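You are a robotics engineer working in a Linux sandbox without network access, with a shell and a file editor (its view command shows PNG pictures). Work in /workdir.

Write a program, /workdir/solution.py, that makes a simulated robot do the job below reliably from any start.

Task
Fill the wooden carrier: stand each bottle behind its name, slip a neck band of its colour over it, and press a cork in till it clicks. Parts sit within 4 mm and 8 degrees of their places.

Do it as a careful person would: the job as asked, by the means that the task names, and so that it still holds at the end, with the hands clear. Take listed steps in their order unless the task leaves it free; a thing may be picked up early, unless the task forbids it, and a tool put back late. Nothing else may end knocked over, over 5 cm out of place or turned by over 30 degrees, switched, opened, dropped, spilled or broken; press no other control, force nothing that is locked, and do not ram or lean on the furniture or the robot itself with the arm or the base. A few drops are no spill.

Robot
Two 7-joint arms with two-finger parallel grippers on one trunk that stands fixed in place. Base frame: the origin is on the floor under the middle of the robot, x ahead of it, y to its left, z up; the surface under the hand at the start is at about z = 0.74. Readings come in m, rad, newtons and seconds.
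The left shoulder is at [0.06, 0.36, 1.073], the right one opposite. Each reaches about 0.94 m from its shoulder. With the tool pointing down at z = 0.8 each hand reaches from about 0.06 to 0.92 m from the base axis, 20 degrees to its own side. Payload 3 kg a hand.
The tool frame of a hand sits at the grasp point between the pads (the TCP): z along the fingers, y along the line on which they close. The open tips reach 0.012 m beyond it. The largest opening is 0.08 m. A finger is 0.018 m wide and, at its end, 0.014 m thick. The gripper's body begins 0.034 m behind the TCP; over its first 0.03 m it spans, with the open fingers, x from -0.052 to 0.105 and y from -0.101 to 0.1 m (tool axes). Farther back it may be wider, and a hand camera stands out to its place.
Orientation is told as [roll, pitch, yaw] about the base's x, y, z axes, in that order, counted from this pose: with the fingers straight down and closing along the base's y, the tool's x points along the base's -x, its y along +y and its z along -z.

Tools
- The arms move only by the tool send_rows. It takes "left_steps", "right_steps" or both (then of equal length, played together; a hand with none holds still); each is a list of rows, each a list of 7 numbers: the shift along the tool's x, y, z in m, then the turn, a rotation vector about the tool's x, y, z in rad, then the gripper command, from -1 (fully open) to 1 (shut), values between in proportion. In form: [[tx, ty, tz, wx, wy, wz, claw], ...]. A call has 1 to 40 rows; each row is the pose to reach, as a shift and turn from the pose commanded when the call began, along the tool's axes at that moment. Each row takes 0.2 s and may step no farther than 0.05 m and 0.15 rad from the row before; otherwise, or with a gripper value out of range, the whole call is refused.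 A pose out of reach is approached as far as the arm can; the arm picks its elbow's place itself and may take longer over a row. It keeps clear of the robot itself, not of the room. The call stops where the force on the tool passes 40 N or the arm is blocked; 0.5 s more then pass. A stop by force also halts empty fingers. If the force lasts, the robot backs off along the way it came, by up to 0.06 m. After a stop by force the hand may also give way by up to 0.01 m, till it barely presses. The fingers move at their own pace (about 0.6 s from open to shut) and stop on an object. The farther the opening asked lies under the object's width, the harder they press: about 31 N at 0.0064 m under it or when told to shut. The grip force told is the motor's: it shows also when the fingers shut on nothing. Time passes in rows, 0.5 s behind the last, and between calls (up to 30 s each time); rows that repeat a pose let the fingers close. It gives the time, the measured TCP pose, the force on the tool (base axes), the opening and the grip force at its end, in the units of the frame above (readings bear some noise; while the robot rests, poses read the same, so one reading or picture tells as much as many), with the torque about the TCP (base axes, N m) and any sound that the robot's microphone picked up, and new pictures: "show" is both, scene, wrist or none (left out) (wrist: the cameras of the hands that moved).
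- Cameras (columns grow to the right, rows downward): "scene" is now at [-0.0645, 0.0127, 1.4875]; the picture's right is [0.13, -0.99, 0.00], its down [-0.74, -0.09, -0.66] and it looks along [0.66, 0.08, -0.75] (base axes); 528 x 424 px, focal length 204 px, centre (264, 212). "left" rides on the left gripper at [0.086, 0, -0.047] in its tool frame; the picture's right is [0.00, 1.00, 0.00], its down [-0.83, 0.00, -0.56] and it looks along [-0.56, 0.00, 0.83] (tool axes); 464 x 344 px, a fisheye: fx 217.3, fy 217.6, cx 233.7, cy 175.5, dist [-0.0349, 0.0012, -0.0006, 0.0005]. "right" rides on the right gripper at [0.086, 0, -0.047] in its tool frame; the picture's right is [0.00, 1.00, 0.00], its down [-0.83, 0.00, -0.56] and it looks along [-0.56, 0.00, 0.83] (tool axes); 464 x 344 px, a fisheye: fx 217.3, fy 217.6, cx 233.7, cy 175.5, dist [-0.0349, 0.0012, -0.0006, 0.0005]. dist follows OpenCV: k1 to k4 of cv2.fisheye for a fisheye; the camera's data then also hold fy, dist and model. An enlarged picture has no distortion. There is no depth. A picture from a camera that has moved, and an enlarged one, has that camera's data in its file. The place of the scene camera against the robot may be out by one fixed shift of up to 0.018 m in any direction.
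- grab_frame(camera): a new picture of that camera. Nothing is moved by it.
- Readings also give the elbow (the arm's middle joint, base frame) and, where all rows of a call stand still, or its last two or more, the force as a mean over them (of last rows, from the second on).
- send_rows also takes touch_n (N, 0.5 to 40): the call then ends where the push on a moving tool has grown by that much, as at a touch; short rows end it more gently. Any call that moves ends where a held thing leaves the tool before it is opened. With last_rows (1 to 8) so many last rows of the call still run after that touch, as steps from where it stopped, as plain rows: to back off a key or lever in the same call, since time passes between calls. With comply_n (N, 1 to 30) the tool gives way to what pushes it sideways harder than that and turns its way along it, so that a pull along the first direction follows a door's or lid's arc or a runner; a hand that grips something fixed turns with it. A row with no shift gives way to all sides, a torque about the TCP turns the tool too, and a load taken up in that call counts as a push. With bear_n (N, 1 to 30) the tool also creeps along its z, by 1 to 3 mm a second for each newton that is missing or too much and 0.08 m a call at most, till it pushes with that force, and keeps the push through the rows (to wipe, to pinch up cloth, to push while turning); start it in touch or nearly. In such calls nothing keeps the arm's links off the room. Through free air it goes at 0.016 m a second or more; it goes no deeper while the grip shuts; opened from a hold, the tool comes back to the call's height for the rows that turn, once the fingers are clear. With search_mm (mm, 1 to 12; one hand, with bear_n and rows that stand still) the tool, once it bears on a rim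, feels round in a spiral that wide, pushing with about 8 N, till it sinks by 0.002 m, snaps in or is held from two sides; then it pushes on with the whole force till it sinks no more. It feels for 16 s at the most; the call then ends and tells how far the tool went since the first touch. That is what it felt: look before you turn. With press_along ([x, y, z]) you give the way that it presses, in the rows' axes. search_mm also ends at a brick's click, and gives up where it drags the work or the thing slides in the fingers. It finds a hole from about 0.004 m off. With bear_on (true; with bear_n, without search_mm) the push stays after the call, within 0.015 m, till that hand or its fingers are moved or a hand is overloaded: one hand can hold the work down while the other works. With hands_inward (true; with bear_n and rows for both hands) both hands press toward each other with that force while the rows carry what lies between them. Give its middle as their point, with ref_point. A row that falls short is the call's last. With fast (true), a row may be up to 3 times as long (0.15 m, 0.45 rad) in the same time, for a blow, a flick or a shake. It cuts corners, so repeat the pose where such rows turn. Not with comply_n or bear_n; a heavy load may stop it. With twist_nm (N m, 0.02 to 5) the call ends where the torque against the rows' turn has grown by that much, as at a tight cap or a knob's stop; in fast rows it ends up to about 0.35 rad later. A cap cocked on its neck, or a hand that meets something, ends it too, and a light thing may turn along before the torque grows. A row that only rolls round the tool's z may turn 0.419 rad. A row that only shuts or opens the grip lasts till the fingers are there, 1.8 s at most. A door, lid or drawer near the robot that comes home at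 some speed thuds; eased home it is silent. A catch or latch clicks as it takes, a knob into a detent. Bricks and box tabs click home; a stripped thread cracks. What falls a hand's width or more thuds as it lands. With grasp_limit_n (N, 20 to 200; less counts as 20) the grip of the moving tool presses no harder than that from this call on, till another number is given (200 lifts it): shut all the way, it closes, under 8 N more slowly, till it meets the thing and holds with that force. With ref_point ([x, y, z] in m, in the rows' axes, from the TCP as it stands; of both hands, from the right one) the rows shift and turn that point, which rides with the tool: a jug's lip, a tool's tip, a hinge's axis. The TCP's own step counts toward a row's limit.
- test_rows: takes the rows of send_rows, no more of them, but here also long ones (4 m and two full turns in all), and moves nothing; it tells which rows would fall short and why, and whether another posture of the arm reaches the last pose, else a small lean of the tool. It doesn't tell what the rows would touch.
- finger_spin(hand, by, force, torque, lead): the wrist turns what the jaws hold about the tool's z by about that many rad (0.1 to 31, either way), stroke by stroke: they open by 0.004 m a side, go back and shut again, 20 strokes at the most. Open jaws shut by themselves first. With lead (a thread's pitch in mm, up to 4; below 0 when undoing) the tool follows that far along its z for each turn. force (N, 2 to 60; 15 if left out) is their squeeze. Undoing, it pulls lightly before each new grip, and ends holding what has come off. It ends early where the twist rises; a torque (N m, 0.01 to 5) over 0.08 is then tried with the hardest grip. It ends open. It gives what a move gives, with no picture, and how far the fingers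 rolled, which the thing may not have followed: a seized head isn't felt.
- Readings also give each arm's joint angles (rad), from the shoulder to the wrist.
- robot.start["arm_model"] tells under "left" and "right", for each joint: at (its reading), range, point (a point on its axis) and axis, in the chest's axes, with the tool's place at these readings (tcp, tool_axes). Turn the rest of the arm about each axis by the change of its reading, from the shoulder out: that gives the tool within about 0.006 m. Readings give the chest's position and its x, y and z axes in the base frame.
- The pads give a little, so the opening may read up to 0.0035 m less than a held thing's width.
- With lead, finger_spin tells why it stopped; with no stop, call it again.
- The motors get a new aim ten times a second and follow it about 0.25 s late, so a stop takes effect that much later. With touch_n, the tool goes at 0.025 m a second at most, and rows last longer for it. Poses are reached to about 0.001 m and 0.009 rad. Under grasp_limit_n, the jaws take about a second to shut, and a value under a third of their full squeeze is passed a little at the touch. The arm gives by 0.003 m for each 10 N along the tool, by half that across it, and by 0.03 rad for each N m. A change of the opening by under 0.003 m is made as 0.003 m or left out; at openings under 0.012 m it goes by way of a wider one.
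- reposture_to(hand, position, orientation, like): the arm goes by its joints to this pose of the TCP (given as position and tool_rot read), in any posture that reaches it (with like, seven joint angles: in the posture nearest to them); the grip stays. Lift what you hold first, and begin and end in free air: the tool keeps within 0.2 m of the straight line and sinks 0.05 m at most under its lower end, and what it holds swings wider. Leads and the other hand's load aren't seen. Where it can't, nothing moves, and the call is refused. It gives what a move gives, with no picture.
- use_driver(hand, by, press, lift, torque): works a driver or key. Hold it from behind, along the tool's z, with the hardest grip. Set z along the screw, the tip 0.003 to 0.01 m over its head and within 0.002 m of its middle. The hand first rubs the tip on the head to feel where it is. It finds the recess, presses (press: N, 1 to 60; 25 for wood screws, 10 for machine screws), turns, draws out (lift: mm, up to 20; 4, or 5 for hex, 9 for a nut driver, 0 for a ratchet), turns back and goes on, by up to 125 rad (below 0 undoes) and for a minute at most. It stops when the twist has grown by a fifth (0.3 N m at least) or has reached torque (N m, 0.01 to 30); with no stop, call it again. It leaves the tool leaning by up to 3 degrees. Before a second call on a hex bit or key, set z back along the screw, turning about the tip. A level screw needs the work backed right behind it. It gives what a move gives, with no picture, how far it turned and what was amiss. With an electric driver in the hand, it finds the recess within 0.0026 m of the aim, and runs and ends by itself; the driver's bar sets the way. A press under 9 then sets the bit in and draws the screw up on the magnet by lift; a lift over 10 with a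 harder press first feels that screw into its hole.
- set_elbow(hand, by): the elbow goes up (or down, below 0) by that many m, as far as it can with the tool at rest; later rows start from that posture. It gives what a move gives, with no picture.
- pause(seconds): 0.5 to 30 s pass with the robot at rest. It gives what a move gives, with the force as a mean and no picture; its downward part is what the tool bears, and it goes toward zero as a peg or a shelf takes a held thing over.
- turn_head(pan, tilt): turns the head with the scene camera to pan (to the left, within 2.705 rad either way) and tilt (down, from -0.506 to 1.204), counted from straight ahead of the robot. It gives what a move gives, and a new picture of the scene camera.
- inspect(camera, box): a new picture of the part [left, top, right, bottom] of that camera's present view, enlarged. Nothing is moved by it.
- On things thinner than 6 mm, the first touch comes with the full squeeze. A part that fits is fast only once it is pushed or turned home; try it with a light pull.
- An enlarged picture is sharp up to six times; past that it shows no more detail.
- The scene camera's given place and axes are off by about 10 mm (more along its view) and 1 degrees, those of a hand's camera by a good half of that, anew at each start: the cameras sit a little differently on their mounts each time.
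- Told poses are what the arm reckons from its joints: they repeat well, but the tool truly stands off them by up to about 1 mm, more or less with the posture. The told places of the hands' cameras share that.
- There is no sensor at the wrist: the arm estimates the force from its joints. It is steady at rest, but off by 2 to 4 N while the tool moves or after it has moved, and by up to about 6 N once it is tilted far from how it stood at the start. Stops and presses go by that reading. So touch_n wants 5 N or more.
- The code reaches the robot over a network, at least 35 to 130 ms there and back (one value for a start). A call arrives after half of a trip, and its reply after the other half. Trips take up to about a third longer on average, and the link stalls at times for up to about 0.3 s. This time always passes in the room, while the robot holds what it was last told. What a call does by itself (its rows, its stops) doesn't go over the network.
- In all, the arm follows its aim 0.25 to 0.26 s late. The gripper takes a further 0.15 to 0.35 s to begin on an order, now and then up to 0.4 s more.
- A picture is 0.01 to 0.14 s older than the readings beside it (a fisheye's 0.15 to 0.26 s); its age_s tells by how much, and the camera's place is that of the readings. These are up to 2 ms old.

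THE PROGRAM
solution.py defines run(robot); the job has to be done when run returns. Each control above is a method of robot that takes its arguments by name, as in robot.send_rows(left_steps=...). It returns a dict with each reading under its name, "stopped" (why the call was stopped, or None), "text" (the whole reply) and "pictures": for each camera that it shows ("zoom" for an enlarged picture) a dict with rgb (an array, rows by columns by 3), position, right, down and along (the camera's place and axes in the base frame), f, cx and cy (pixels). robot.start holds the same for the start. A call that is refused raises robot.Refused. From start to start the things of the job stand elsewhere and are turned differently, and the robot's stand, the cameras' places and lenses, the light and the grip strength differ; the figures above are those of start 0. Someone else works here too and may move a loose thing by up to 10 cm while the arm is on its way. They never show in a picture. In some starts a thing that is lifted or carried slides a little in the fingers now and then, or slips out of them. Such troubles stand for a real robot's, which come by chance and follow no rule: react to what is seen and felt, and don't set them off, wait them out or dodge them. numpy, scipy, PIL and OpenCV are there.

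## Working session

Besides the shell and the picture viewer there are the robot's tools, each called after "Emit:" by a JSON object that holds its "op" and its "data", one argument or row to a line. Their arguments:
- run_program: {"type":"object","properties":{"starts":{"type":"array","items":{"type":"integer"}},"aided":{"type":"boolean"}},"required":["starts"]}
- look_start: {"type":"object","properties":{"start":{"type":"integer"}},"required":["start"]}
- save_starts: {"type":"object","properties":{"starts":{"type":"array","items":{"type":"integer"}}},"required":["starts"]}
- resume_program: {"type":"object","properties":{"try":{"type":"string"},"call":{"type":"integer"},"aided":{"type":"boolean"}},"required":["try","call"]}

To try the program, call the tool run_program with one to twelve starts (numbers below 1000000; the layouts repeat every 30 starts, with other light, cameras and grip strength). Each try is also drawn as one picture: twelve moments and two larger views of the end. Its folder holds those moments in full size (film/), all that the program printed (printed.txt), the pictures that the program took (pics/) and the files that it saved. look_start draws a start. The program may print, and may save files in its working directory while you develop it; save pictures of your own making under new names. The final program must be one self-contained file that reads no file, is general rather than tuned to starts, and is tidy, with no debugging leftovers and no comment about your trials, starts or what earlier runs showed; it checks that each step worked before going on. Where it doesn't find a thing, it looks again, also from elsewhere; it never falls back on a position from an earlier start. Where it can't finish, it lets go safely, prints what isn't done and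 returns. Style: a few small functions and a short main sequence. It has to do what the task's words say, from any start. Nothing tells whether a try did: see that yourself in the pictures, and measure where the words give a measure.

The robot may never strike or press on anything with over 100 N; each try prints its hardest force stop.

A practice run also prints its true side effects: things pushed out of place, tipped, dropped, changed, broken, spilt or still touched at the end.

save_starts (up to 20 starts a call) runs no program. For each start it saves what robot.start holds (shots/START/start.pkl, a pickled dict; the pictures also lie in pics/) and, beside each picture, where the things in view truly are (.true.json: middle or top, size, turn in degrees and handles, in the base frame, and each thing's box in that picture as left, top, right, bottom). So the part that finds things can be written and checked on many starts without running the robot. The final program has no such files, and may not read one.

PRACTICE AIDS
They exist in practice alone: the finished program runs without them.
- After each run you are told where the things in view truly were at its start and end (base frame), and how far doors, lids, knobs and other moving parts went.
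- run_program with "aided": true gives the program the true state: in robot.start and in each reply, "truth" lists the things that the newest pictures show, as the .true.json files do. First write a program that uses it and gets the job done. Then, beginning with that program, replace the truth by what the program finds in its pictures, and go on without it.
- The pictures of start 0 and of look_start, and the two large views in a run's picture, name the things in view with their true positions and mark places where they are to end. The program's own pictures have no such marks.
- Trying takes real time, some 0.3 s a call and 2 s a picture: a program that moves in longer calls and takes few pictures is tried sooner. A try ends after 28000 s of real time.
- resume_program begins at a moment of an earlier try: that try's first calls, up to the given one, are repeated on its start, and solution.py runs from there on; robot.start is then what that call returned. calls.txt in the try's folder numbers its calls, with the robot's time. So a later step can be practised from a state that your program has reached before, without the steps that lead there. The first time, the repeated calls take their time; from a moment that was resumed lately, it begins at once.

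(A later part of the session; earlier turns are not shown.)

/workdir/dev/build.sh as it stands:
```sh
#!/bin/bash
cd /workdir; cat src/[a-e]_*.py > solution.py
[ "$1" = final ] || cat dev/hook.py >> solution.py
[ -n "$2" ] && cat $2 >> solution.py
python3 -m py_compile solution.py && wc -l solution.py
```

```bash
cd /workdir; cat src/e_job.py
```

```text
# ---------------------------------------------------------------- the bench as it is known

OVERVIEWS = ((0.7, 0.1), (0.6, -0.1), (0.6, 0.3), (0.8, -0.2), (0.8, 0.3))
TILES = ((0.08, 0.02), (0.08, 0.24), (-0.2, 0.24), (-0.2, 0.02),                # from the carrier
         (0.08, -0.18), (0.05, -0.4), (-0.2, -0.4), (-0.2, -0.18))
SPOTS = np.array(list(product(np.arange(0.39, 0.53, 0.01), np.arange(-0.4, 0.47, 0.01), [TABLE])))
STEPS = list(product((BOTTLE, BAND, CORK), SLOTS))


class Bench:
    """The arms and all that has been seen."""

    def __init__(self, robot):
        self.arms = [Arm(robot, "left"), Arm(robot, "right")]
        self.busy = self.arms[1]
        self.troubles = (Setback, robot.Refused, ValueError, cv2.error)
        self.carrier = self.rack = self.card = None
        self.place = None       # where the carrier belongs, once it has been lifted
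        self.tiles = []         # points to look at, so that the whole work area is seen
        self.names = {}         # paint of each column's name plate
        self.loose = []         # parts on the table
        self.home = set()       # (kind, slot) of the parts that are in place
        self.tried = set()      # the same, of those that have been on their way there

    def supposing(self, **changes):
        other = copy(self)
        vars(other).update(changes)
        return other

    def use(self, arm):
        """Gives this arm the bench to itself."""
        if arm is not self.busy or arm.wound_up:
            self.busy.park()
        self.busy = arm
        return arm

    def nearest_arm(self, point):
        return min(self.arms, key=lambda arm: np.linalg.norm(point - arm.shoulder))

    def seated(self, kind, slot):
        """The part as it is to sit in the slot."""
        paint = "cork" if kind is CORK else self.names[slot[1]]
        return Part(kind, paint, slot_point(self.carrier, slot, kind.seat), UP)

    def obstacles(self, without=None):
        """Everything in the hand's way, but for one part or what stands in one slot."""
        found = [block(self.carrier, 0, 0, CARRIER_HALF, DECK)]
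        found += [block(self.carrier, 0, left, (CARRIER_HALF[0], 0.006), DECK + 0.009) for left in (-0.112, 0.112)]
        found += [block(self.rack, 0, 0, RACK_HALF, RACK_TOP)] if self.rack else []
        found += [block(self.card, 0.1, 0, (0.1, CARD_HALF), TABLE + 0.27, lean=0.57)] if self.card else []
        parts = [part for part in self.loose if part is not without]
        parts += [self.seated(kind, slot) for kind, slot in self.home if slot != without]
        return found + [column for part in parts for column in columns(part)]

    def levels_at(self, point):
        """The heights at which a loose part may rest under the point."""
        if self.card and self.card.covers(point, (0.3, CARD_HALF + 0.03), ahead=0.3):
            return []
        if self.carrier.covers(point, CARRIER_HALF):
            return [DECK]
        return [TABLE, RACK_TOP] if self.rack and self.rack.covers(point, RACK_HALF) else [TABLE]

    def note(self, view):
        """Adds the parts in a picture to the loose ones."""
        stacks = [circles(slot_point(self.carrier, slot, FLOOR), UP, ((24, 36), (24, 80), (18, 136)))[0]
                  for kind, slot in self.home if kind is BOTTLE]
        self.loose = distinct(self.loose + find_parts(view, stacks, self.levels_at))

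    def known(self, kind, paint, score=SURE):
        return [part for part in self.loose if part.kind is kind and part.paint == paint and part.score > score]

    def free_spot(self, arm, near, footprint=np.zeros((1, 3))):
        """A place in the arm's easy reach and close to near, with the most room around the footprint."""
        spots = SPOTS[(np.linalg.norm((SPOTS - arm.shoulder)[:, :2], axis=1) < 0.68)
                      & (SPOTS[:, 0] + footprint[:, 0].min() > 0.34)]
        room = np.minimum(clearance(spots[:, None] + footprint, self.obstacles()).min(axis=1), 0.09)
        return spots[np.argmax(room - 0.05 * np.linalg.norm(spots - near, axis=1))]


def distinct(parts):
    """Of several sightings of one part, the best."""
    kept = []
    for part in sorted(parts, key=lambda part: -part.score - 0.1 * part.standing):
        if not any(np.hypot(*(part.middle - other.middle)[:2]) < 0.75 * (part.kind.radius + other.kind.radius)
                   + 0.01 * (part.score < SURE) for other in kept):
            kept.append(part)
    return kept


def find_carrier(bench, arm):
    """Looks from above, at the carrier's last place first."""
    last = [(bench.carrier.x, bench.carrier.y)] if bench.carrier else []
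    for x, y in last + list(OVERVIEWS):
        view = arm.visit(np.array([x, y, DECK]), 0.42, 0.25, tilt=-0.3)
        carrier, score = locate([view], "wood", DECK, carrier_stencil, 0.16)
        if score > (0.3 if bench.home else 0.55):
            bench.carrier = carrier
            return
    raise Setback("the carrier is not to be seen")


def measure_carrier(bench, arm, point):
    """Finds the carrier's exact place by its slots around the point, and returns the picture."""
    view = arm.look(point, 0.1)
    bottles = {slot: bench.seated(kind, slot) for kind, slot in bench.home if kind is BOTTLE}
    carrier, score = track_carrier(view, bench.carrier, bottles)
    if score < 0.4:
        find_carrier(bench, arm)
        raise Setback("the carrier is not where it was")
    bench.carrier = carrier
    return view


def calibrate_camera(bench, arm):
    """Calibrates the arm's camera on four views of the carrier, and reads the names in these."""
    for swing in (0.9, 0.7, 1.1):
        find_carrier(bench, arm)
        with suppress(Setback):
            views = [arm.visit(bench.carrier.at(0, 0, DECK), distance, 0.12, twist)
                     for distance, twist in ((0.27, swing), (0.14, swing), (0.14, -swing), (0.27, -swing))]
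            mount, carrier, score = calibrate(views, bench.carrier)
            if score > 0.8:
                arm.mount, bench.carrier = mount, carrier
                return views
    raise Setback(f"the {arm.side} camera could not be calibrated")


def read_names(carrier, views):
    """The paint of each column: that of the frame around its name on the carrier's front."""
    def amount(column, paint):
        wall = np.array([[carrier.at(-0.075, column * HOLE_PITCH + left, z) for left in np.linspace(-0.03, 0.03, 40)]
                         for z in np.linspace(TABLE + 0.01, DECK - 0.003, 20)])
        return sum(view.sample(view.paint(paint), wall).mean() for view in views)

    amounts = {(column, paint): amount(column, paint) for column in (-1, 0, 1) for paint in COLOURS}
    order = max(permutations(COLOURS), key=lambda paints: sum(amounts[pair] for pair in zip((-1, 0, 1), paints)))
    return dict(zip((-1, 0, 1), order))


def survey(bench):
    """Calibrates both cameras and finds the carrier, its names, the rack, the card and the parts."""
    views = []
    for index, arm in enumerate(bench.arms):
        fronts = calibrate_camera(bench, bench.use(arm))
        bench.names = bench.names or read_names(bench.carrier, fronts)
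        bench.tiles = bench.tiles or [np.array([bench.carrier.x + x, bench.carrier.y + y, TABLE]) for x, y in TILES]
        for point in bench.tiles[4 * index:4 * index + 4]:
            with suppress(Setback):
                views.append(arm.visit(point, 0.45, 0.215))
    rack, score = locate(views, "rack", RACK_TOP, rack_stencil, 0.12)
    bench.rack = rack if score > 0.3 else None
    card, score = locate(views, "white", TABLE, card_stencil, 0.23, beyond=bench.carrier.x)
    bench.card = card if score > 0.2 else None
    for view in views:
        bench.note(view)
    return True


def search(bench, kind, paint, count=1, rounds=3):
    """Looks the table over until so many such parts show, each round from other sides and farther out."""
    middle = np.mean(bench.tiles, axis=0)
    for spread, twist in ((1.0, 0.7), (1.3, -0.7), (1.6, 0.0))[:rounds]:
        points = [np.maximum(middle + spread * (tile - middle), (0.42, -1, 0)) for tile in bench.tiles]
        while points and len(bench.known(kind, paint)) < count:
            point = points.pop(np.argmin(np.linalg.norm(points - bench.busy.pose[0], axis=1)))
            arm = min(bench.arms, key=lambda arm: np.linalg.norm(point - arm.shoulder) - 0.1 * (arm is bench.busy))
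            with suppress(Setback):
                bench.note(bench.use(arm).visit(point, 0.45, 0.215, twist))


# ---------------------------------------------------------------- taking

CRAMPED = 9.5           # a plan that costs more has little room or reach to spare


@dataclass
class Plan:
    cost: float
    arm: Arm = None
    part: Part = None
    pose: tuple = None      # of the grasp
    direct: bool = False    # else the part is first stood on a free spot and taken anew


def best_plan(bench, parts, slot=None, cramped=False):
    """The easiest way to take one of the parts to the slot or, failing that, to a free spot."""
    best, at_slot = Plan(np.inf), bench.obstacles(without=slot)
    spots = {arm: bench.free_spot(arm, parts[0].foot) for arm in bench.arms}
    for tilt, part, arm in product(TILTS, parts, bench.arms):
        base = 3 * abs(tilt) + 0.7 * (arm is not bench.busy) + cramped
        around = bench.obstacles(without=part)
        for poses in grasps(part, tilt, cramped) if base < best.cost else ():
            cost, pose = easiest(arm, *poses, part.kind.opening, around)
            if base + cost < best.cost:
                held = in_tool(part, pose)
                options = [(way_to_rest(arm, held, spots[arm], around)[0], False)]
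                if slot and part.standing and abs(tilt) < 0.45 and not cramped:
                    options += [(way_to_put(arm, held, bench.seated(part.kind, slot).foot, at_slot)[0], True)]
                more, direct = min(options)
                if base + cost + more < best.cost:
                    best = Plan(base + cost + more, arm, part, pose, direct)
    if best.cost > CRAMPED and not cramped:
        return min(best, best_plan(bench, parts, slot, True), key=lambda plan: plan.cost)
    return best


def confirm(bench, plan):
    """Looks at the part and its surroundings, since they may have been moved: from a second side
    too, unless it plainly stands there. Returns the part as it is now."""
    arm, part = bench.use(plan.arm), plan.part
    arm.opening, twist = part.kind.opening, arm.twist(*plan.pose)
    bench.loose.remove(part)
    for swing in (0, -1.5 * np.sign(twist + 0.78 * arm.sign)):
        bench.note(arm.visit(part.middle, 0.3, 0.14, twist + swing, -0.08))
        seen = [other for other in bench.known(part.kind, part.paint, 0)
                if np.linalg.norm(other.middle - part.middle) < 0.02]
        if seen and seen[0].standing and seen[0].score > (0.85 if part.kind is CORK else SURE):
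            break
    if not seen:
        raise Setback(f"the {part.kind.name} is not where it was")
    return seen[0]


def plan_for(bench, parts, slot):
    """The best plan. Parts that no hand can get at are forgotten, so that they are looked for anew."""
    plan = best_plan(bench, parts, slot)
    if plan.arm is None:
        bench.loose = [part for part in bench.loose if part not in parts]
        raise Setback(f"no hand can get at the {parts[0].kind.name}")
    return plan


def approach(bench, plan):
    """Brings the open fingers over the part and returns it as it shows from so near: it may rest
    otherwise than it seemed from afar."""
    arm, part = bench.use(plan.arm), plan.part
    arm.opening = part.kind.opening
    arm.travel((plan.pose[0] + 0.04 * UP, plan.pose[1]))
    view = arm.look(part.middle, 2.5 * part.kind.radius)
    seen = proven(view, part)
    if seen.score < 0.65:
        other = identify(view, part.paint, part.middle, part.level)
        if other.kind is part.kind and other.score > max(seen.score + 0.15, SURE):
            seen = other
    if seen.score < (0.45 if seen.standing else 0.25):      # a fallen part shows its shaded faces
        raise Setback(f"the {part.kind.name} is not where it was")
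    return seen


def grasp(plan, seen):
    """Goes down around the part as it was last seen, and shuts the fingers on it."""
    arm, (position, rotation) = plan.arm, plan.pose
    position = position + seen.foot - plan.part.foot
    arm.failed.append(plan.pose)
    if arm.move((position + 0.03 * UP, rotation), (position, rotation), step=0.005, touch=7):
        raise Setback(f"the hand touched something on its way to the {seen.kind.name}")
    held = centred(in_tool(seen, arm.pose))
    arm.set_fingers(0)
    arm.held = held
    check_grip(arm)
    arm.failed.pop()


def take(bench, parts, slot=None):
    """Grasps the handiest of the parts, and returns the plan for it."""
    part = confirm(bench, plan_for(bench, parts, slot))
    for _ in range(3):
        plan = plan_for(bench, [part], slot)
        seen = approach(bench, plan)
        if seen.axis @ part.axis > 0.99 and np.linalg.norm(seen.foot - part.foot) < 0.01:
            grasp(plan, seen)
            bench.loose.remove(part)
            return plan
        bench.loose[bench.loose.index(part)] = seen
        part = seen
    raise Setback(f"it does not show how the {part.kind.name} rests")


def centred(held):
    """The part as the closing fingers shift it."""
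    return replace(held, foot=held.foot - held.at(held.kind.grip) * [0, 1, 0])


def has_hold(arm):
    return arm.held is not None and abs(arm.width - arm.held.kind.width) < 0.004


def check_grip(arm):
    if not has_hold(arm):
        raise Setback(f"the {arm.held.kind.name} is not in the fingers")


def measure_held(arm):
    """Finds how the part sits in the fingers now."""
    check_grip(arm)
    held, pose = arm.held, arm.pose
    view = arm.look(in_base(held, pose).middle, 2.2 * held.kind.radius)
    view.eye, view.axes = (view.eye - pose[0]) @ pose[1], pose[1].T @ view.axes
    view.strip = 0.012 if held.kind is not BOTTLE else np.inf       # the rest is in the pads' shadow
    grip, down = held.kind.grip, -UP @ pose[1]
    fits = [refine(view, held, IN_HAND, grip)]
    if fits[0].score < 0.7:     # it may have slid down, or turned as well
        for drop in np.arange(0.003, 0.02, 0.003):
            fits.append(refine(view, replace(held, foot=held.foot + drop * down), SLID, grip))
        for angle in np.radians([0, 10, -10, 20, -20, 32, -32, 45, -45]):
            axis = turn([0, angle, 0]) @ held.axis
            guess = slide(view, replace(held, foot=held.at(grip) - grip * axis, axis=axis), 0.012)
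            fits.append(refine(view, centred(guess), TURNED, grip))
    fit = max(fits, key=lambda fit: fit.score - 0.6 * np.linalg.norm(fit.axis - held.axis)
              - 30 * np.linalg.norm(np.cross(fit.at(grip) - held.at(grip), down)))
    if fit.score > 0.4:
        view.strip = np.inf
        arm.held = replace(refine(view, fit, SIDEWAYS), score=fit.score)


# ---------------------------------------------------------------- placing

HOVER = 0.018
NUDGES = [np.zeros(3)] * 2 + list(spin(np.radians([90, 270, 210, 30, 330, 150])) @ [0.002, 0, 0])


def holding_at(arm, point, z, rotation=None):
    """The pose that has the held part upright, its foot over the point at height z."""
    rotation = righted(arm.held, arm.pose[1] if rotation is None else rotation)
    return np.r_[point[:2], z] - rotation @ arm.held.foot, rotation


def carry(arm, way, height):
    """Brings the held part to that height over the pose of a way to put it, and returns the pose."""
    cost, pose = way
    if cost == np.inf:
        raise Setback(f"there is no room to put the {arm.held.kind.name} down as it is held")
    arm.travel((pose[0] + height * UP, pose[1]), hanging=np.linalg.norm(arm.held.foot) + 0.005)
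    return pose


def hover(bench, arm, slot):
    kind = arm.held.kind
    way = way_to_put(arm, arm.held, bench.seated(kind, slot).foot, bench.obstacles(without=slot))
    carry(arm, way, kind.entry + HOVER - kind.seat)


def lower(arm, target):
    """Lowers the held part over the target until it touches, and tells whether it went in."""
    kind = arm.held.kind
    arm.move(*(holding_at(arm, target, z) for z in (kind.entry + 0.005, kind.seat - 0.003)), step=0.005, touch=7)
    check_grip(arm)
    return in_base(arm.held, arm.pose).foot[2] < kind.seat + 0.01


def let_go(arm):
    arm.set_fingers(arm.held.kind.opening)
    arm.held = None
    arm.rise(arm.pose[0][2] + 0.04, settle=3)


def set_down(bench, arm):
    """Puts the held part on a free spot of the table, as near upright as it can be."""
    spot = bench.free_spot(arm, arm.pose[0])
    for _ in range(3):
        axis = arm.held.axis
        position, rotation = carry(arm, way_to_rest(arm, arm.held, spot, bench.obstacles()), 0.04)
        measure_held(arm)
        if np.linalg.norm(arm.held.axis - axis) < 0.07:
            break
    arm.move((position + 0.03 * UP, rotation), (position - 0.006 * UP, rotation), step=0.005, touch=7)
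    check_grip(arm)
    bench.loose.append(replace(in_base(arm.held, (position, rotation)), score=0.6))
    let_go(arm)


def line_up(bench, arm, slot):
    """Measures the held part and its slot until the one hangs straight over the other."""
    kind = arm.held.kind
    for _ in range(3):
        view = measure_carrier(bench, arm, slot_point(bench.carrier, slot, DECK + 0.015))
        bottle = bench.seated(BOTTLE, slot)
        fit = bottle if kind is BOTTLE else refine(view, bottle, IN_HOLE)
        target = fit.foot if fit.score > 0.5 else bottle.foot
        measure_held(arm)
        part, lean = in_base(arm.held, arm.pose), np.arccos(np.clip(-arm.held.axis[2], -1, 1))
        if np.hypot(*(part.foot - target)[:2]) < 0.002 and np.hypot(*part.axis[:2]) < 0.035:
            break
        if lean > 0.55:
            raise Setback(f"the {kind.name} has turned in the fingers")
        if np.hypot(*part.axis[:2]) > 0.1:
            hover(bench, arm, slot)
        else:
            arm.move(holding_at(arm, target, kind.entry + HOVER), step=0.01, settle=3)
    return target


def insert(bench, arm, slot):
    """Brings the held part home. Where it catches on the rim, it is lifted and aimed again."""
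    kind = arm.held.kind
    bench.tried.add((kind, slot))
    hover(bench, arm, slot)
    for nudge in NUDGES:
        target = line_up(bench, arm, slot)
        if lower(arm, target + nudge):
            break
        arm.move(holding_at(arm, target, kind.entry + HOVER), step=0.01, settle=3)
    else:
        raise Setback(f"the {kind.name} does not go into its place")
    let_go(arm)
    part = bench.seated(kind, slot)
    if not shows(arm.look(part.middle, 0.045), part):
        raise Setback(f"the {kind.name} does not show in its place")


def shows(view, part):
    fit = refine(view, part, ON_NECK if part.kind is CORK else IN_HOLE)
    return fit.score > 0.3 and np.linalg.norm(fit.foot - part.foot) < 0.006


def press(bench, arm, slot):
    """Presses on the cork's head with the shut fingertips until it clicks."""
    cork, around = bench.seated(CORK, slot), bench.obstacles(without=slot)
    ways = {tilt: easiest(arm, *grasps(cork, tilt)[0], 0, around) for tilt in TILTS[:9]}
    cost, pose = ways[min(ways, key=lambda tilt: ways[tilt][0] + 3 * abs(tilt))]
    if cost == np.inf:
        raise Setback("there is no room to press the cork")
    rotation, arm.opening = pose[1], 0
    top = cork.at(0.028) - 0.012 * rotation[:, 2]
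    arm.travel((top + 0.04 * UP, rotation), settle=0)
    arm.move((top + 0.025 * UP, rotation), (top + 0.006 * UP, rotation), step=0.005, touch=7)
    for force in (25, 32, 37):
        arm.move((top - 0.03 * UP, rotation), step=0.003, touch=force)
        if "snap" in str(arm.reading.get("heard")):
            break
    else:
        raise Setback("the cork does not click")
    arm.rise(top[2] + 0.03)


def shift_carrier(bench, goal):
    """Lifts the empty carrier by the wood between its middle holes, and stands it at the goal."""
    def hold(frame, height=0.0):
        return frame.at(0, 0, DECK - 0.004 + height), attitude(frame.yaw - arm.sign * np.pi / 2, 0)

    arm = bench.use(bench.nearest_arm((bench.place or bench.carrier).at(0, 0, DECK)))
    arm.opening = 0.036
    arm.travel(hold(bench.carrier, 0.05))
    measure_carrier(bench, arm, bench.carrier.at(0, 0, DECK))
    if arm.move(hold(bench.carrier, 0.02), hold(bench.carrier), step=0.005, touch=7):
        raise Setback("the fingers do not get into the carrier's holes")
    arm.set_fingers(0)
    bench.place = bench.place or bench.carrier
    try:
        if abs(arm.width - (HOLE_PITCH - 2 * HOLE_RADIUS)) > 0.004:
            raise Setback("the carrier is not in the fingers")
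        arm.travel(hold(goal, 0.02), hanging=0.045)
        bench.carrier = goal
    finally:
        arm.move((np.r_[arm.pose[0][:2], DECK - 0.01], arm.pose[1]), step=0.005, touch=8)
        arm.set_fingers(0.036)
    arm.rise(DECK + 0.046, settle=3)
    measure_carrier(bench, arm, goal.at(0, 0, DECK))
    return True


# ---------------------------------------------------------------- the job

def recover(bench):
    """After a setback: puts down what is held, gets the hand clear, and looks for what was lost."""
    arm = bench.busy
    for _ in range(2):
        with suppress(*bench.troubles):
            if has_hold(arm):
                set_down(bench, arm)
    with suppress(*bench.troubles):
        if has_hold(arm):
            arm.move((np.r_[arm.pose[0][:2], TABLE], arm.pose[1]), step=0.005, touch=7)
        lost, arm.held = arm.held, None
        arm.set_fingers(arm.opening or min(arm.width + 0.016, FULL_OPENING))
        arm.rise(CLEAR + 0.05)
        if lost:
            bench.note(arm.visit(np.r_[arm.pose[0][:2], TABLE], 0.4, 0.2))


def persist(bench, step, *arguments, tries=12):
    """Repeats a step until it returns True, with a recovery after every setback."""
    for _ in range(tries):
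        try:
            if step(bench, *arguments):
                return True
        except bench.troubles as setback:
            print(f"Setback: {setback}")
            recover(bench)
    return False


def free_one_cork(bench):
    """Moves to a free spot one cork that the hand could not get at once the carrier is filled;
    if the carrier is in the way even now, it is stood aside. True if no such cork is left."""
    search(bench, CORK, "cork", count=len(SLOTS), rounds=1)
    filled = bench.supposing(carrier=bench.place or bench.carrier, home=STEPS)
    for cork in bench.known(CORK, "cork"):
        later = best_plan(filled, [cork]).cost
        now = best_plan(bench, [cork]).cost if later > RELAY + 1.5 else later
        if now > CRAMPED + 1.5:
            aside = spot_for_carrier(bench, filled.carrier)
            if best_plan(bench.supposing(carrier=aside), [cork]).cost < now - 1:
                shift_carrier(bench, aside)
                return False
        if now < np.inf and later > min(now + 0.4, CRAMPED):
            set_down(bench, take(bench, [cork]).arm)
            return False
    return True


def spot_for_carrier(bench, place):
    middle = place.at(0, 0, TABLE)
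    footprint = np.array(list(product(np.linspace(-1, 1, 5), np.linspace(-1, 1, 7), [0]))) * (*CARRIER_HALF, 0)
    return Frame(*bench.free_spot(bench.nearest_arm(middle), middle, footprint @ spin(-place.yaw))[:2], place.yaw)


def clear_behind(bench):
    """Gets the corks out from behind the carrier while it is empty, and leaves it where it stood."""
    persist(bench, free_one_cork)
    if bench.place and not persist(bench, shift_carrier, bench.place, tries=4):
        print("Not done: the carrier is not back in its place.")


def got_home(bench, part):
    """Whether the part is in its place after all, seen from one side or the other."""
    arm = bench.use(bench.nearest_arm(part.foot))
    return any(shows(arm.visit(part.middle, 0.2, 0.045, twist), part) for twist in (0.6, -0.6))


def bring(bench, kind, slot):
    """Takes one part from the table to its place. False if it got only to a free spot, to be taken anew."""
    part = bench.seated(kind, slot)
    if not ((kind, slot) in bench.tried and got_home(bench, part)):
        search(bench, kind, part.paint)
        parts = bench.known(kind, part.paint) or bench.known(kind, part.paint, 0)
        if not parts:
            print(f"No {kind.name} is to be seen for the {slot_name(slot)} hole.")
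            return True
        plan = take(bench, parts, slot)
        if not plan.direct:
            set_down(bench, plan.arm)
            return False
        insert(bench, plan.arm, slot)
    if kind is CORK:
        press(bench, bench.busy, slot)
    bench.home.add((kind, slot))
    return True


def bring_all(bench, kind, upon=None):
    """Brings a part to each slot that has the kind it goes upon; a slot that fails gets a second turn."""
    for slot in SLOTS * 2:
        if (kind, slot) not in bench.home and (upon is None or (upon, slot) in bench.home):
            persist(bench, bring, kind, slot)


def finish(bench):
    """Gets the hand clear and tells what is not done."""
    with suppress(*bench.troubles):
        bench.busy.park()
    for kind, slot in STEPS:
        if (kind, slot) not in bench.home:
            print(f"Not done: the {kind.name} at the {slot_name(slot)} hole.")


def run(robot):
    bench = Bench(robot)
    if persist(bench, survey, tries=3):
        clear_behind(bench)
        bring_all(bench, BOTTLE)
        bring_all(bench, BAND, upon=BOTTLE)
        bring_all(bench, CORK, upon=BAND)
    finish(bench)
```

```bash
cd /workdir; dev/build.sh dev
```

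```text
1400 solution.py
```

Emit:
{"op": "run_program", "data": {
  "starts": [8,313,344]
}}

```text
start 8: the program ran to its end; ended at 633 s after 345 calls; force stops 0; side effects: none; picture: runs/038_start8/film.png
truly, at the start (base frame, m): wooden carrier middle [0.728, 0.093, 0.767], turned -90.0 degrees; cherry cordial bottle middle [0.762, 0.353, 0.8], turned -92.0 degrees; neck band middle [0.611, -0.063, 0.748], turned -97.0 degrees; cherry cordial bottle middle [0.668, 0.271, 0.8], turned -122.0 degrees; neck band middle [0.602, 0.127, 0.748], turned -85.0 degrees; quince cordial bottle middle [0.913, 0.354, 0.8], turned -86.0 degrees; neck band middle [0.604, 0.068, 0.748], turned -99.0 degrees; quince cordial bottle middle [0.762, 0.285, 0.8], turned -99.0 degrees; neck band middle [0.567, -0.17, 0.748], turned 51.0 degrees; mint cordial bottle middle [0.679, 0.382, 0.8], turned -34.0 degrees; neck band middle [0.58, 0.207, 0.748], turned -96.0 degrees; mint cordial bottle middle [0.887, 0.275, 0.8], turned -128.0 degrees; neck band middle [0.607, 0.006, 0.748], turned -72.0 degrees; cork stopper middle [0.534, 0.075, 0.754], turned 67.0 degrees; cork stopper middle [0.876, 0.097, 0.754], turned -20.0 degrees; cork stopper middle [0.634, -0.244, 0.754], turned -94.0 degrees
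truly, at the end (base frame, m): wooden carrier middle [0.728, 0.093, 0.767], turned -90.0 degrees; cherry cordial bottle middle [0.763, 0.161, 0.811], turned -115.0 degrees; neck band middle [0.763, 0.16, 0.847], turned -44.0 degrees; cherry cordial bottle middle [0.694, 0.161, 0.811], turned -138.0 degrees; neck band middle [0.694, 0.161, 0.847], turned -115.0 degrees; quince cordial bottle middle [0.695, 0.093, 0.811], turned -109.0 degrees; neck band middle [0.697, 0.094, 0.847], turned -137.0 degrees; quince cordial bottle middle [0.762, 0.092, 0.811], turned -114.0 degrees; neck band middle [0.763, 0.093, 0.847], turned 58.0 degrees; mint cordial bottle middle [0.764, 0.025, 0.811], turned -57.0 degrees; neck band middle [0.765, 0.026, 0.847], turned -112.0 degrees; mint cordial bottle middle [0.696, 0.024, 0.811], turned -149.0 degrees; neck band middle [0.695, 0.023, 0.847], turned -108.0 degrees; cork stopper middle [0.696, 0.024, 0.87], turned 67.0 degrees; cork stopper middle [0.762, 0.092, 0.87], turned 132.0 degrees; cork stopper middle [0.695, 0.093, 0.87], turned -71.0 degrees

start 313: the program ran to its end; ended at 580 s after 320 calls; force stops 0; side effects: none; picture: runs/038_start313/film.png
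truly, at the start (base frame, m): wooden carrier middle [0.754, 0.053, 0.767], turned -91.0 degrees; cherry cordial bottle middle [0.766, 0.317, 0.8], turned -67.0 degrees; neck band middle [0.55, -0.104, 0.748], turned -99.0 degrees; cherry cordial bottle middle [0.675, 0.223, 0.8], turned -115.0 degrees; neck band middle [0.586, 0.073, 0.748], turned -111.0 degrees; quince cordial bottle middle [0.849, 0.332, 0.8], turned 17.0 degrees; neck band middle [0.595, 0.004, 0.748], turned -91.0 degrees; quince cordial bottle middle [0.763, 0.242, 0.8], turned -97.0 degrees; neck band middle [0.654, -0.241, 0.748], turned -102.0 degrees; mint cordial bottle middle [0.651, 0.309, 0.8], turned -67.0 degrees; neck band middle [0.593, 0.209, 0.748], turned 129.0 degrees; mint cordial bottle middle [0.849, 0.25, 0.8], turned -98.0 degrees; neck band middle [0.612, -0.062, 0.748], turned -90.0 degrees; cork stopper middle [0.589, -0.253, 0.754], turned 75.0 degrees; cork stopper middle [0.9, -0.069, 0.754], turned -85.0 degrees; cork stopper middle [0.669, -0.151, 0.754], turned 5.0 degrees
truly, at the end (base frame, m): wooden carrier middle [0.754, 0.053, 0.767], turned -91.0 degrees; cherry cordial bottle middle [0.721, 0.122, 0.811], turned -89.0 degrees; neck band middle [0.722, 0.122, 0.847], turned -92.0 degrees; cherry cordial bottle middle [0.789, 0.12, 0.811], turned -123.0 degrees; neck band middle [0.789, 0.121, 0.847], turned -119.0 degrees; quince cordial bottle middle [0.721, 0.053, 0.811], turned -6.0 degrees; neck band middle [0.789, 0.053, 0.847], turned -98.0 degrees; quince cordial bottle middle [0.788, 0.053, 0.811], turned -111.0 degrees; neck band middle [0.722, 0.054, 0.847], turned -79.0 degrees; mint cordial bottle middle [0.787, -0.015, 0.811], turned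 -90.0 degrees; neck band middle [0.786, -0.015, 0.847], turned 114.0 degrees; mint cordial bottle middle [0.719, -0.014, 0.811], turned -120.0 degrees; neck band middle [0.72, -0.014, 0.847], turned -121.0 degrees; cork stopper middle [0.721, 0.053, 0.87], turned 98.0 degrees; cork stopper middle [0.719, -0.014, 0.87], turned 170.0 degrees; cork stopper middle [0.721, 0.122, 0.87], turned -24.0 degrees

start 344: the program ran to its end; ended at 605 s after 334 calls; force stops 0; side effects: none; picture: runs/038_start344/film.png
truly, at the start (base frame, m): wooden carrier middle [0.632, 0.206, 0.767], turned -88.0 degrees; cherry cordial bottle middle [0.668, 0.48, 0.8], turned -86.0 degrees; neck band middle [0.532, 0.045, 0.748], turned -77.0 degrees; cherry cordial bottle middle [0.552, 0.372, 0.8], turned -101.0 degrees; neck band middle [0.499, 0.23, 0.748], turned 97.0 degrees; quince cordial bottle middle [0.805, 0.415, 0.8], turned -52.0 degrees; neck band middle [0.49, 0.169, 0.748], turned -88.0 degrees; quince cordial bottle middle [0.655, 0.382, 0.8], turned -108.0 degrees; neck band middle [0.518, -0.119, 0.748], turned -57.0 degrees; mint cordial bottle middle [0.597, 0.462, 0.8], turned -55.0 degrees; neck band middle [0.513, 0.293, 0.748], turned -86.0 degrees; mint cordial bottle middle [0.766, 0.335, 0.8], turned -103.0 degrees; neck band middle [0.498, 0.099, 0.748], turned -87.0 degrees; cork stopper middle [0.436, 0.248, 0.754], turned -38.0 degrees; cork stopper middle [0.525, -0.188, 0.754], turned 131.0 degrees; cork stopper middle [0.83, 0.211, 0.754], turned 0.0 degrees
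truly, at the end (base frame, m): wooden carrier middle [0.632, 0.206, 0.767], turned -88.0 degrees; cherry cordial bottle middle [0.596, 0.274, 0.811], turned -94.0 degrees; neck band middle [0.665, 0.275, 0.847], turned -121.0 degrees; cherry cordial bottle middle [0.664, 0.276, 0.811], turned -107.0 degrees; neck band middle [0.596, 0.274, 0.847], turned 66.0 degrees; quince cordial bottle middle [0.599, 0.206, 0.811], turned -75.0 degrees; neck band middle [0.6, 0.207, 0.847], turned -115.0 degrees; quince cordial bottle middle [0.667, 0.208, 0.811], turned -123.0 degrees; neck band middle [0.667, 0.207, 0.847], turned -49.0 degrees; mint cordial bottle middle [0.601, 0.138, 0.811], turned -85.0 degrees; neck band middle [0.6, 0.137, 0.847], turned -101.0 degrees; mint cordial bottle middle [0.67, 0.14, 0.811], turned -125.0 degrees; neck band middle [0.67, 0.14, 0.847], turned -117.0 degrees; cork stopper middle [0.67, 0.14, 0.87], turned -46.0 degrees; cork stopper middle [0.667, 0.208, 0.87], turned 154.0 degrees; cork stopper middle [0.599, 0.206, 0.87], turned -23.0 degrees
Setback: the band is not where it was
Setback: the band is not where it was
```

```bash
cd /workdir; dev/build.sh final; md5sum solution.py; cp solution.py dev/final_039.py; grep -n "open(\|pickle\|truth\|import " solution.py
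```

```text
1341 solution.py
1dc07a6cc7a2be0ea7eafc74d8bb4738  solution.py
6:from contextlib import suppress
7:from copy import copy
8:from dataclasses import astuple, dataclass, replace
9:from itertools import permutations, product
11:import cv2
12:import numpy as np
13:from scipy.spatial.transform import Rotation
```

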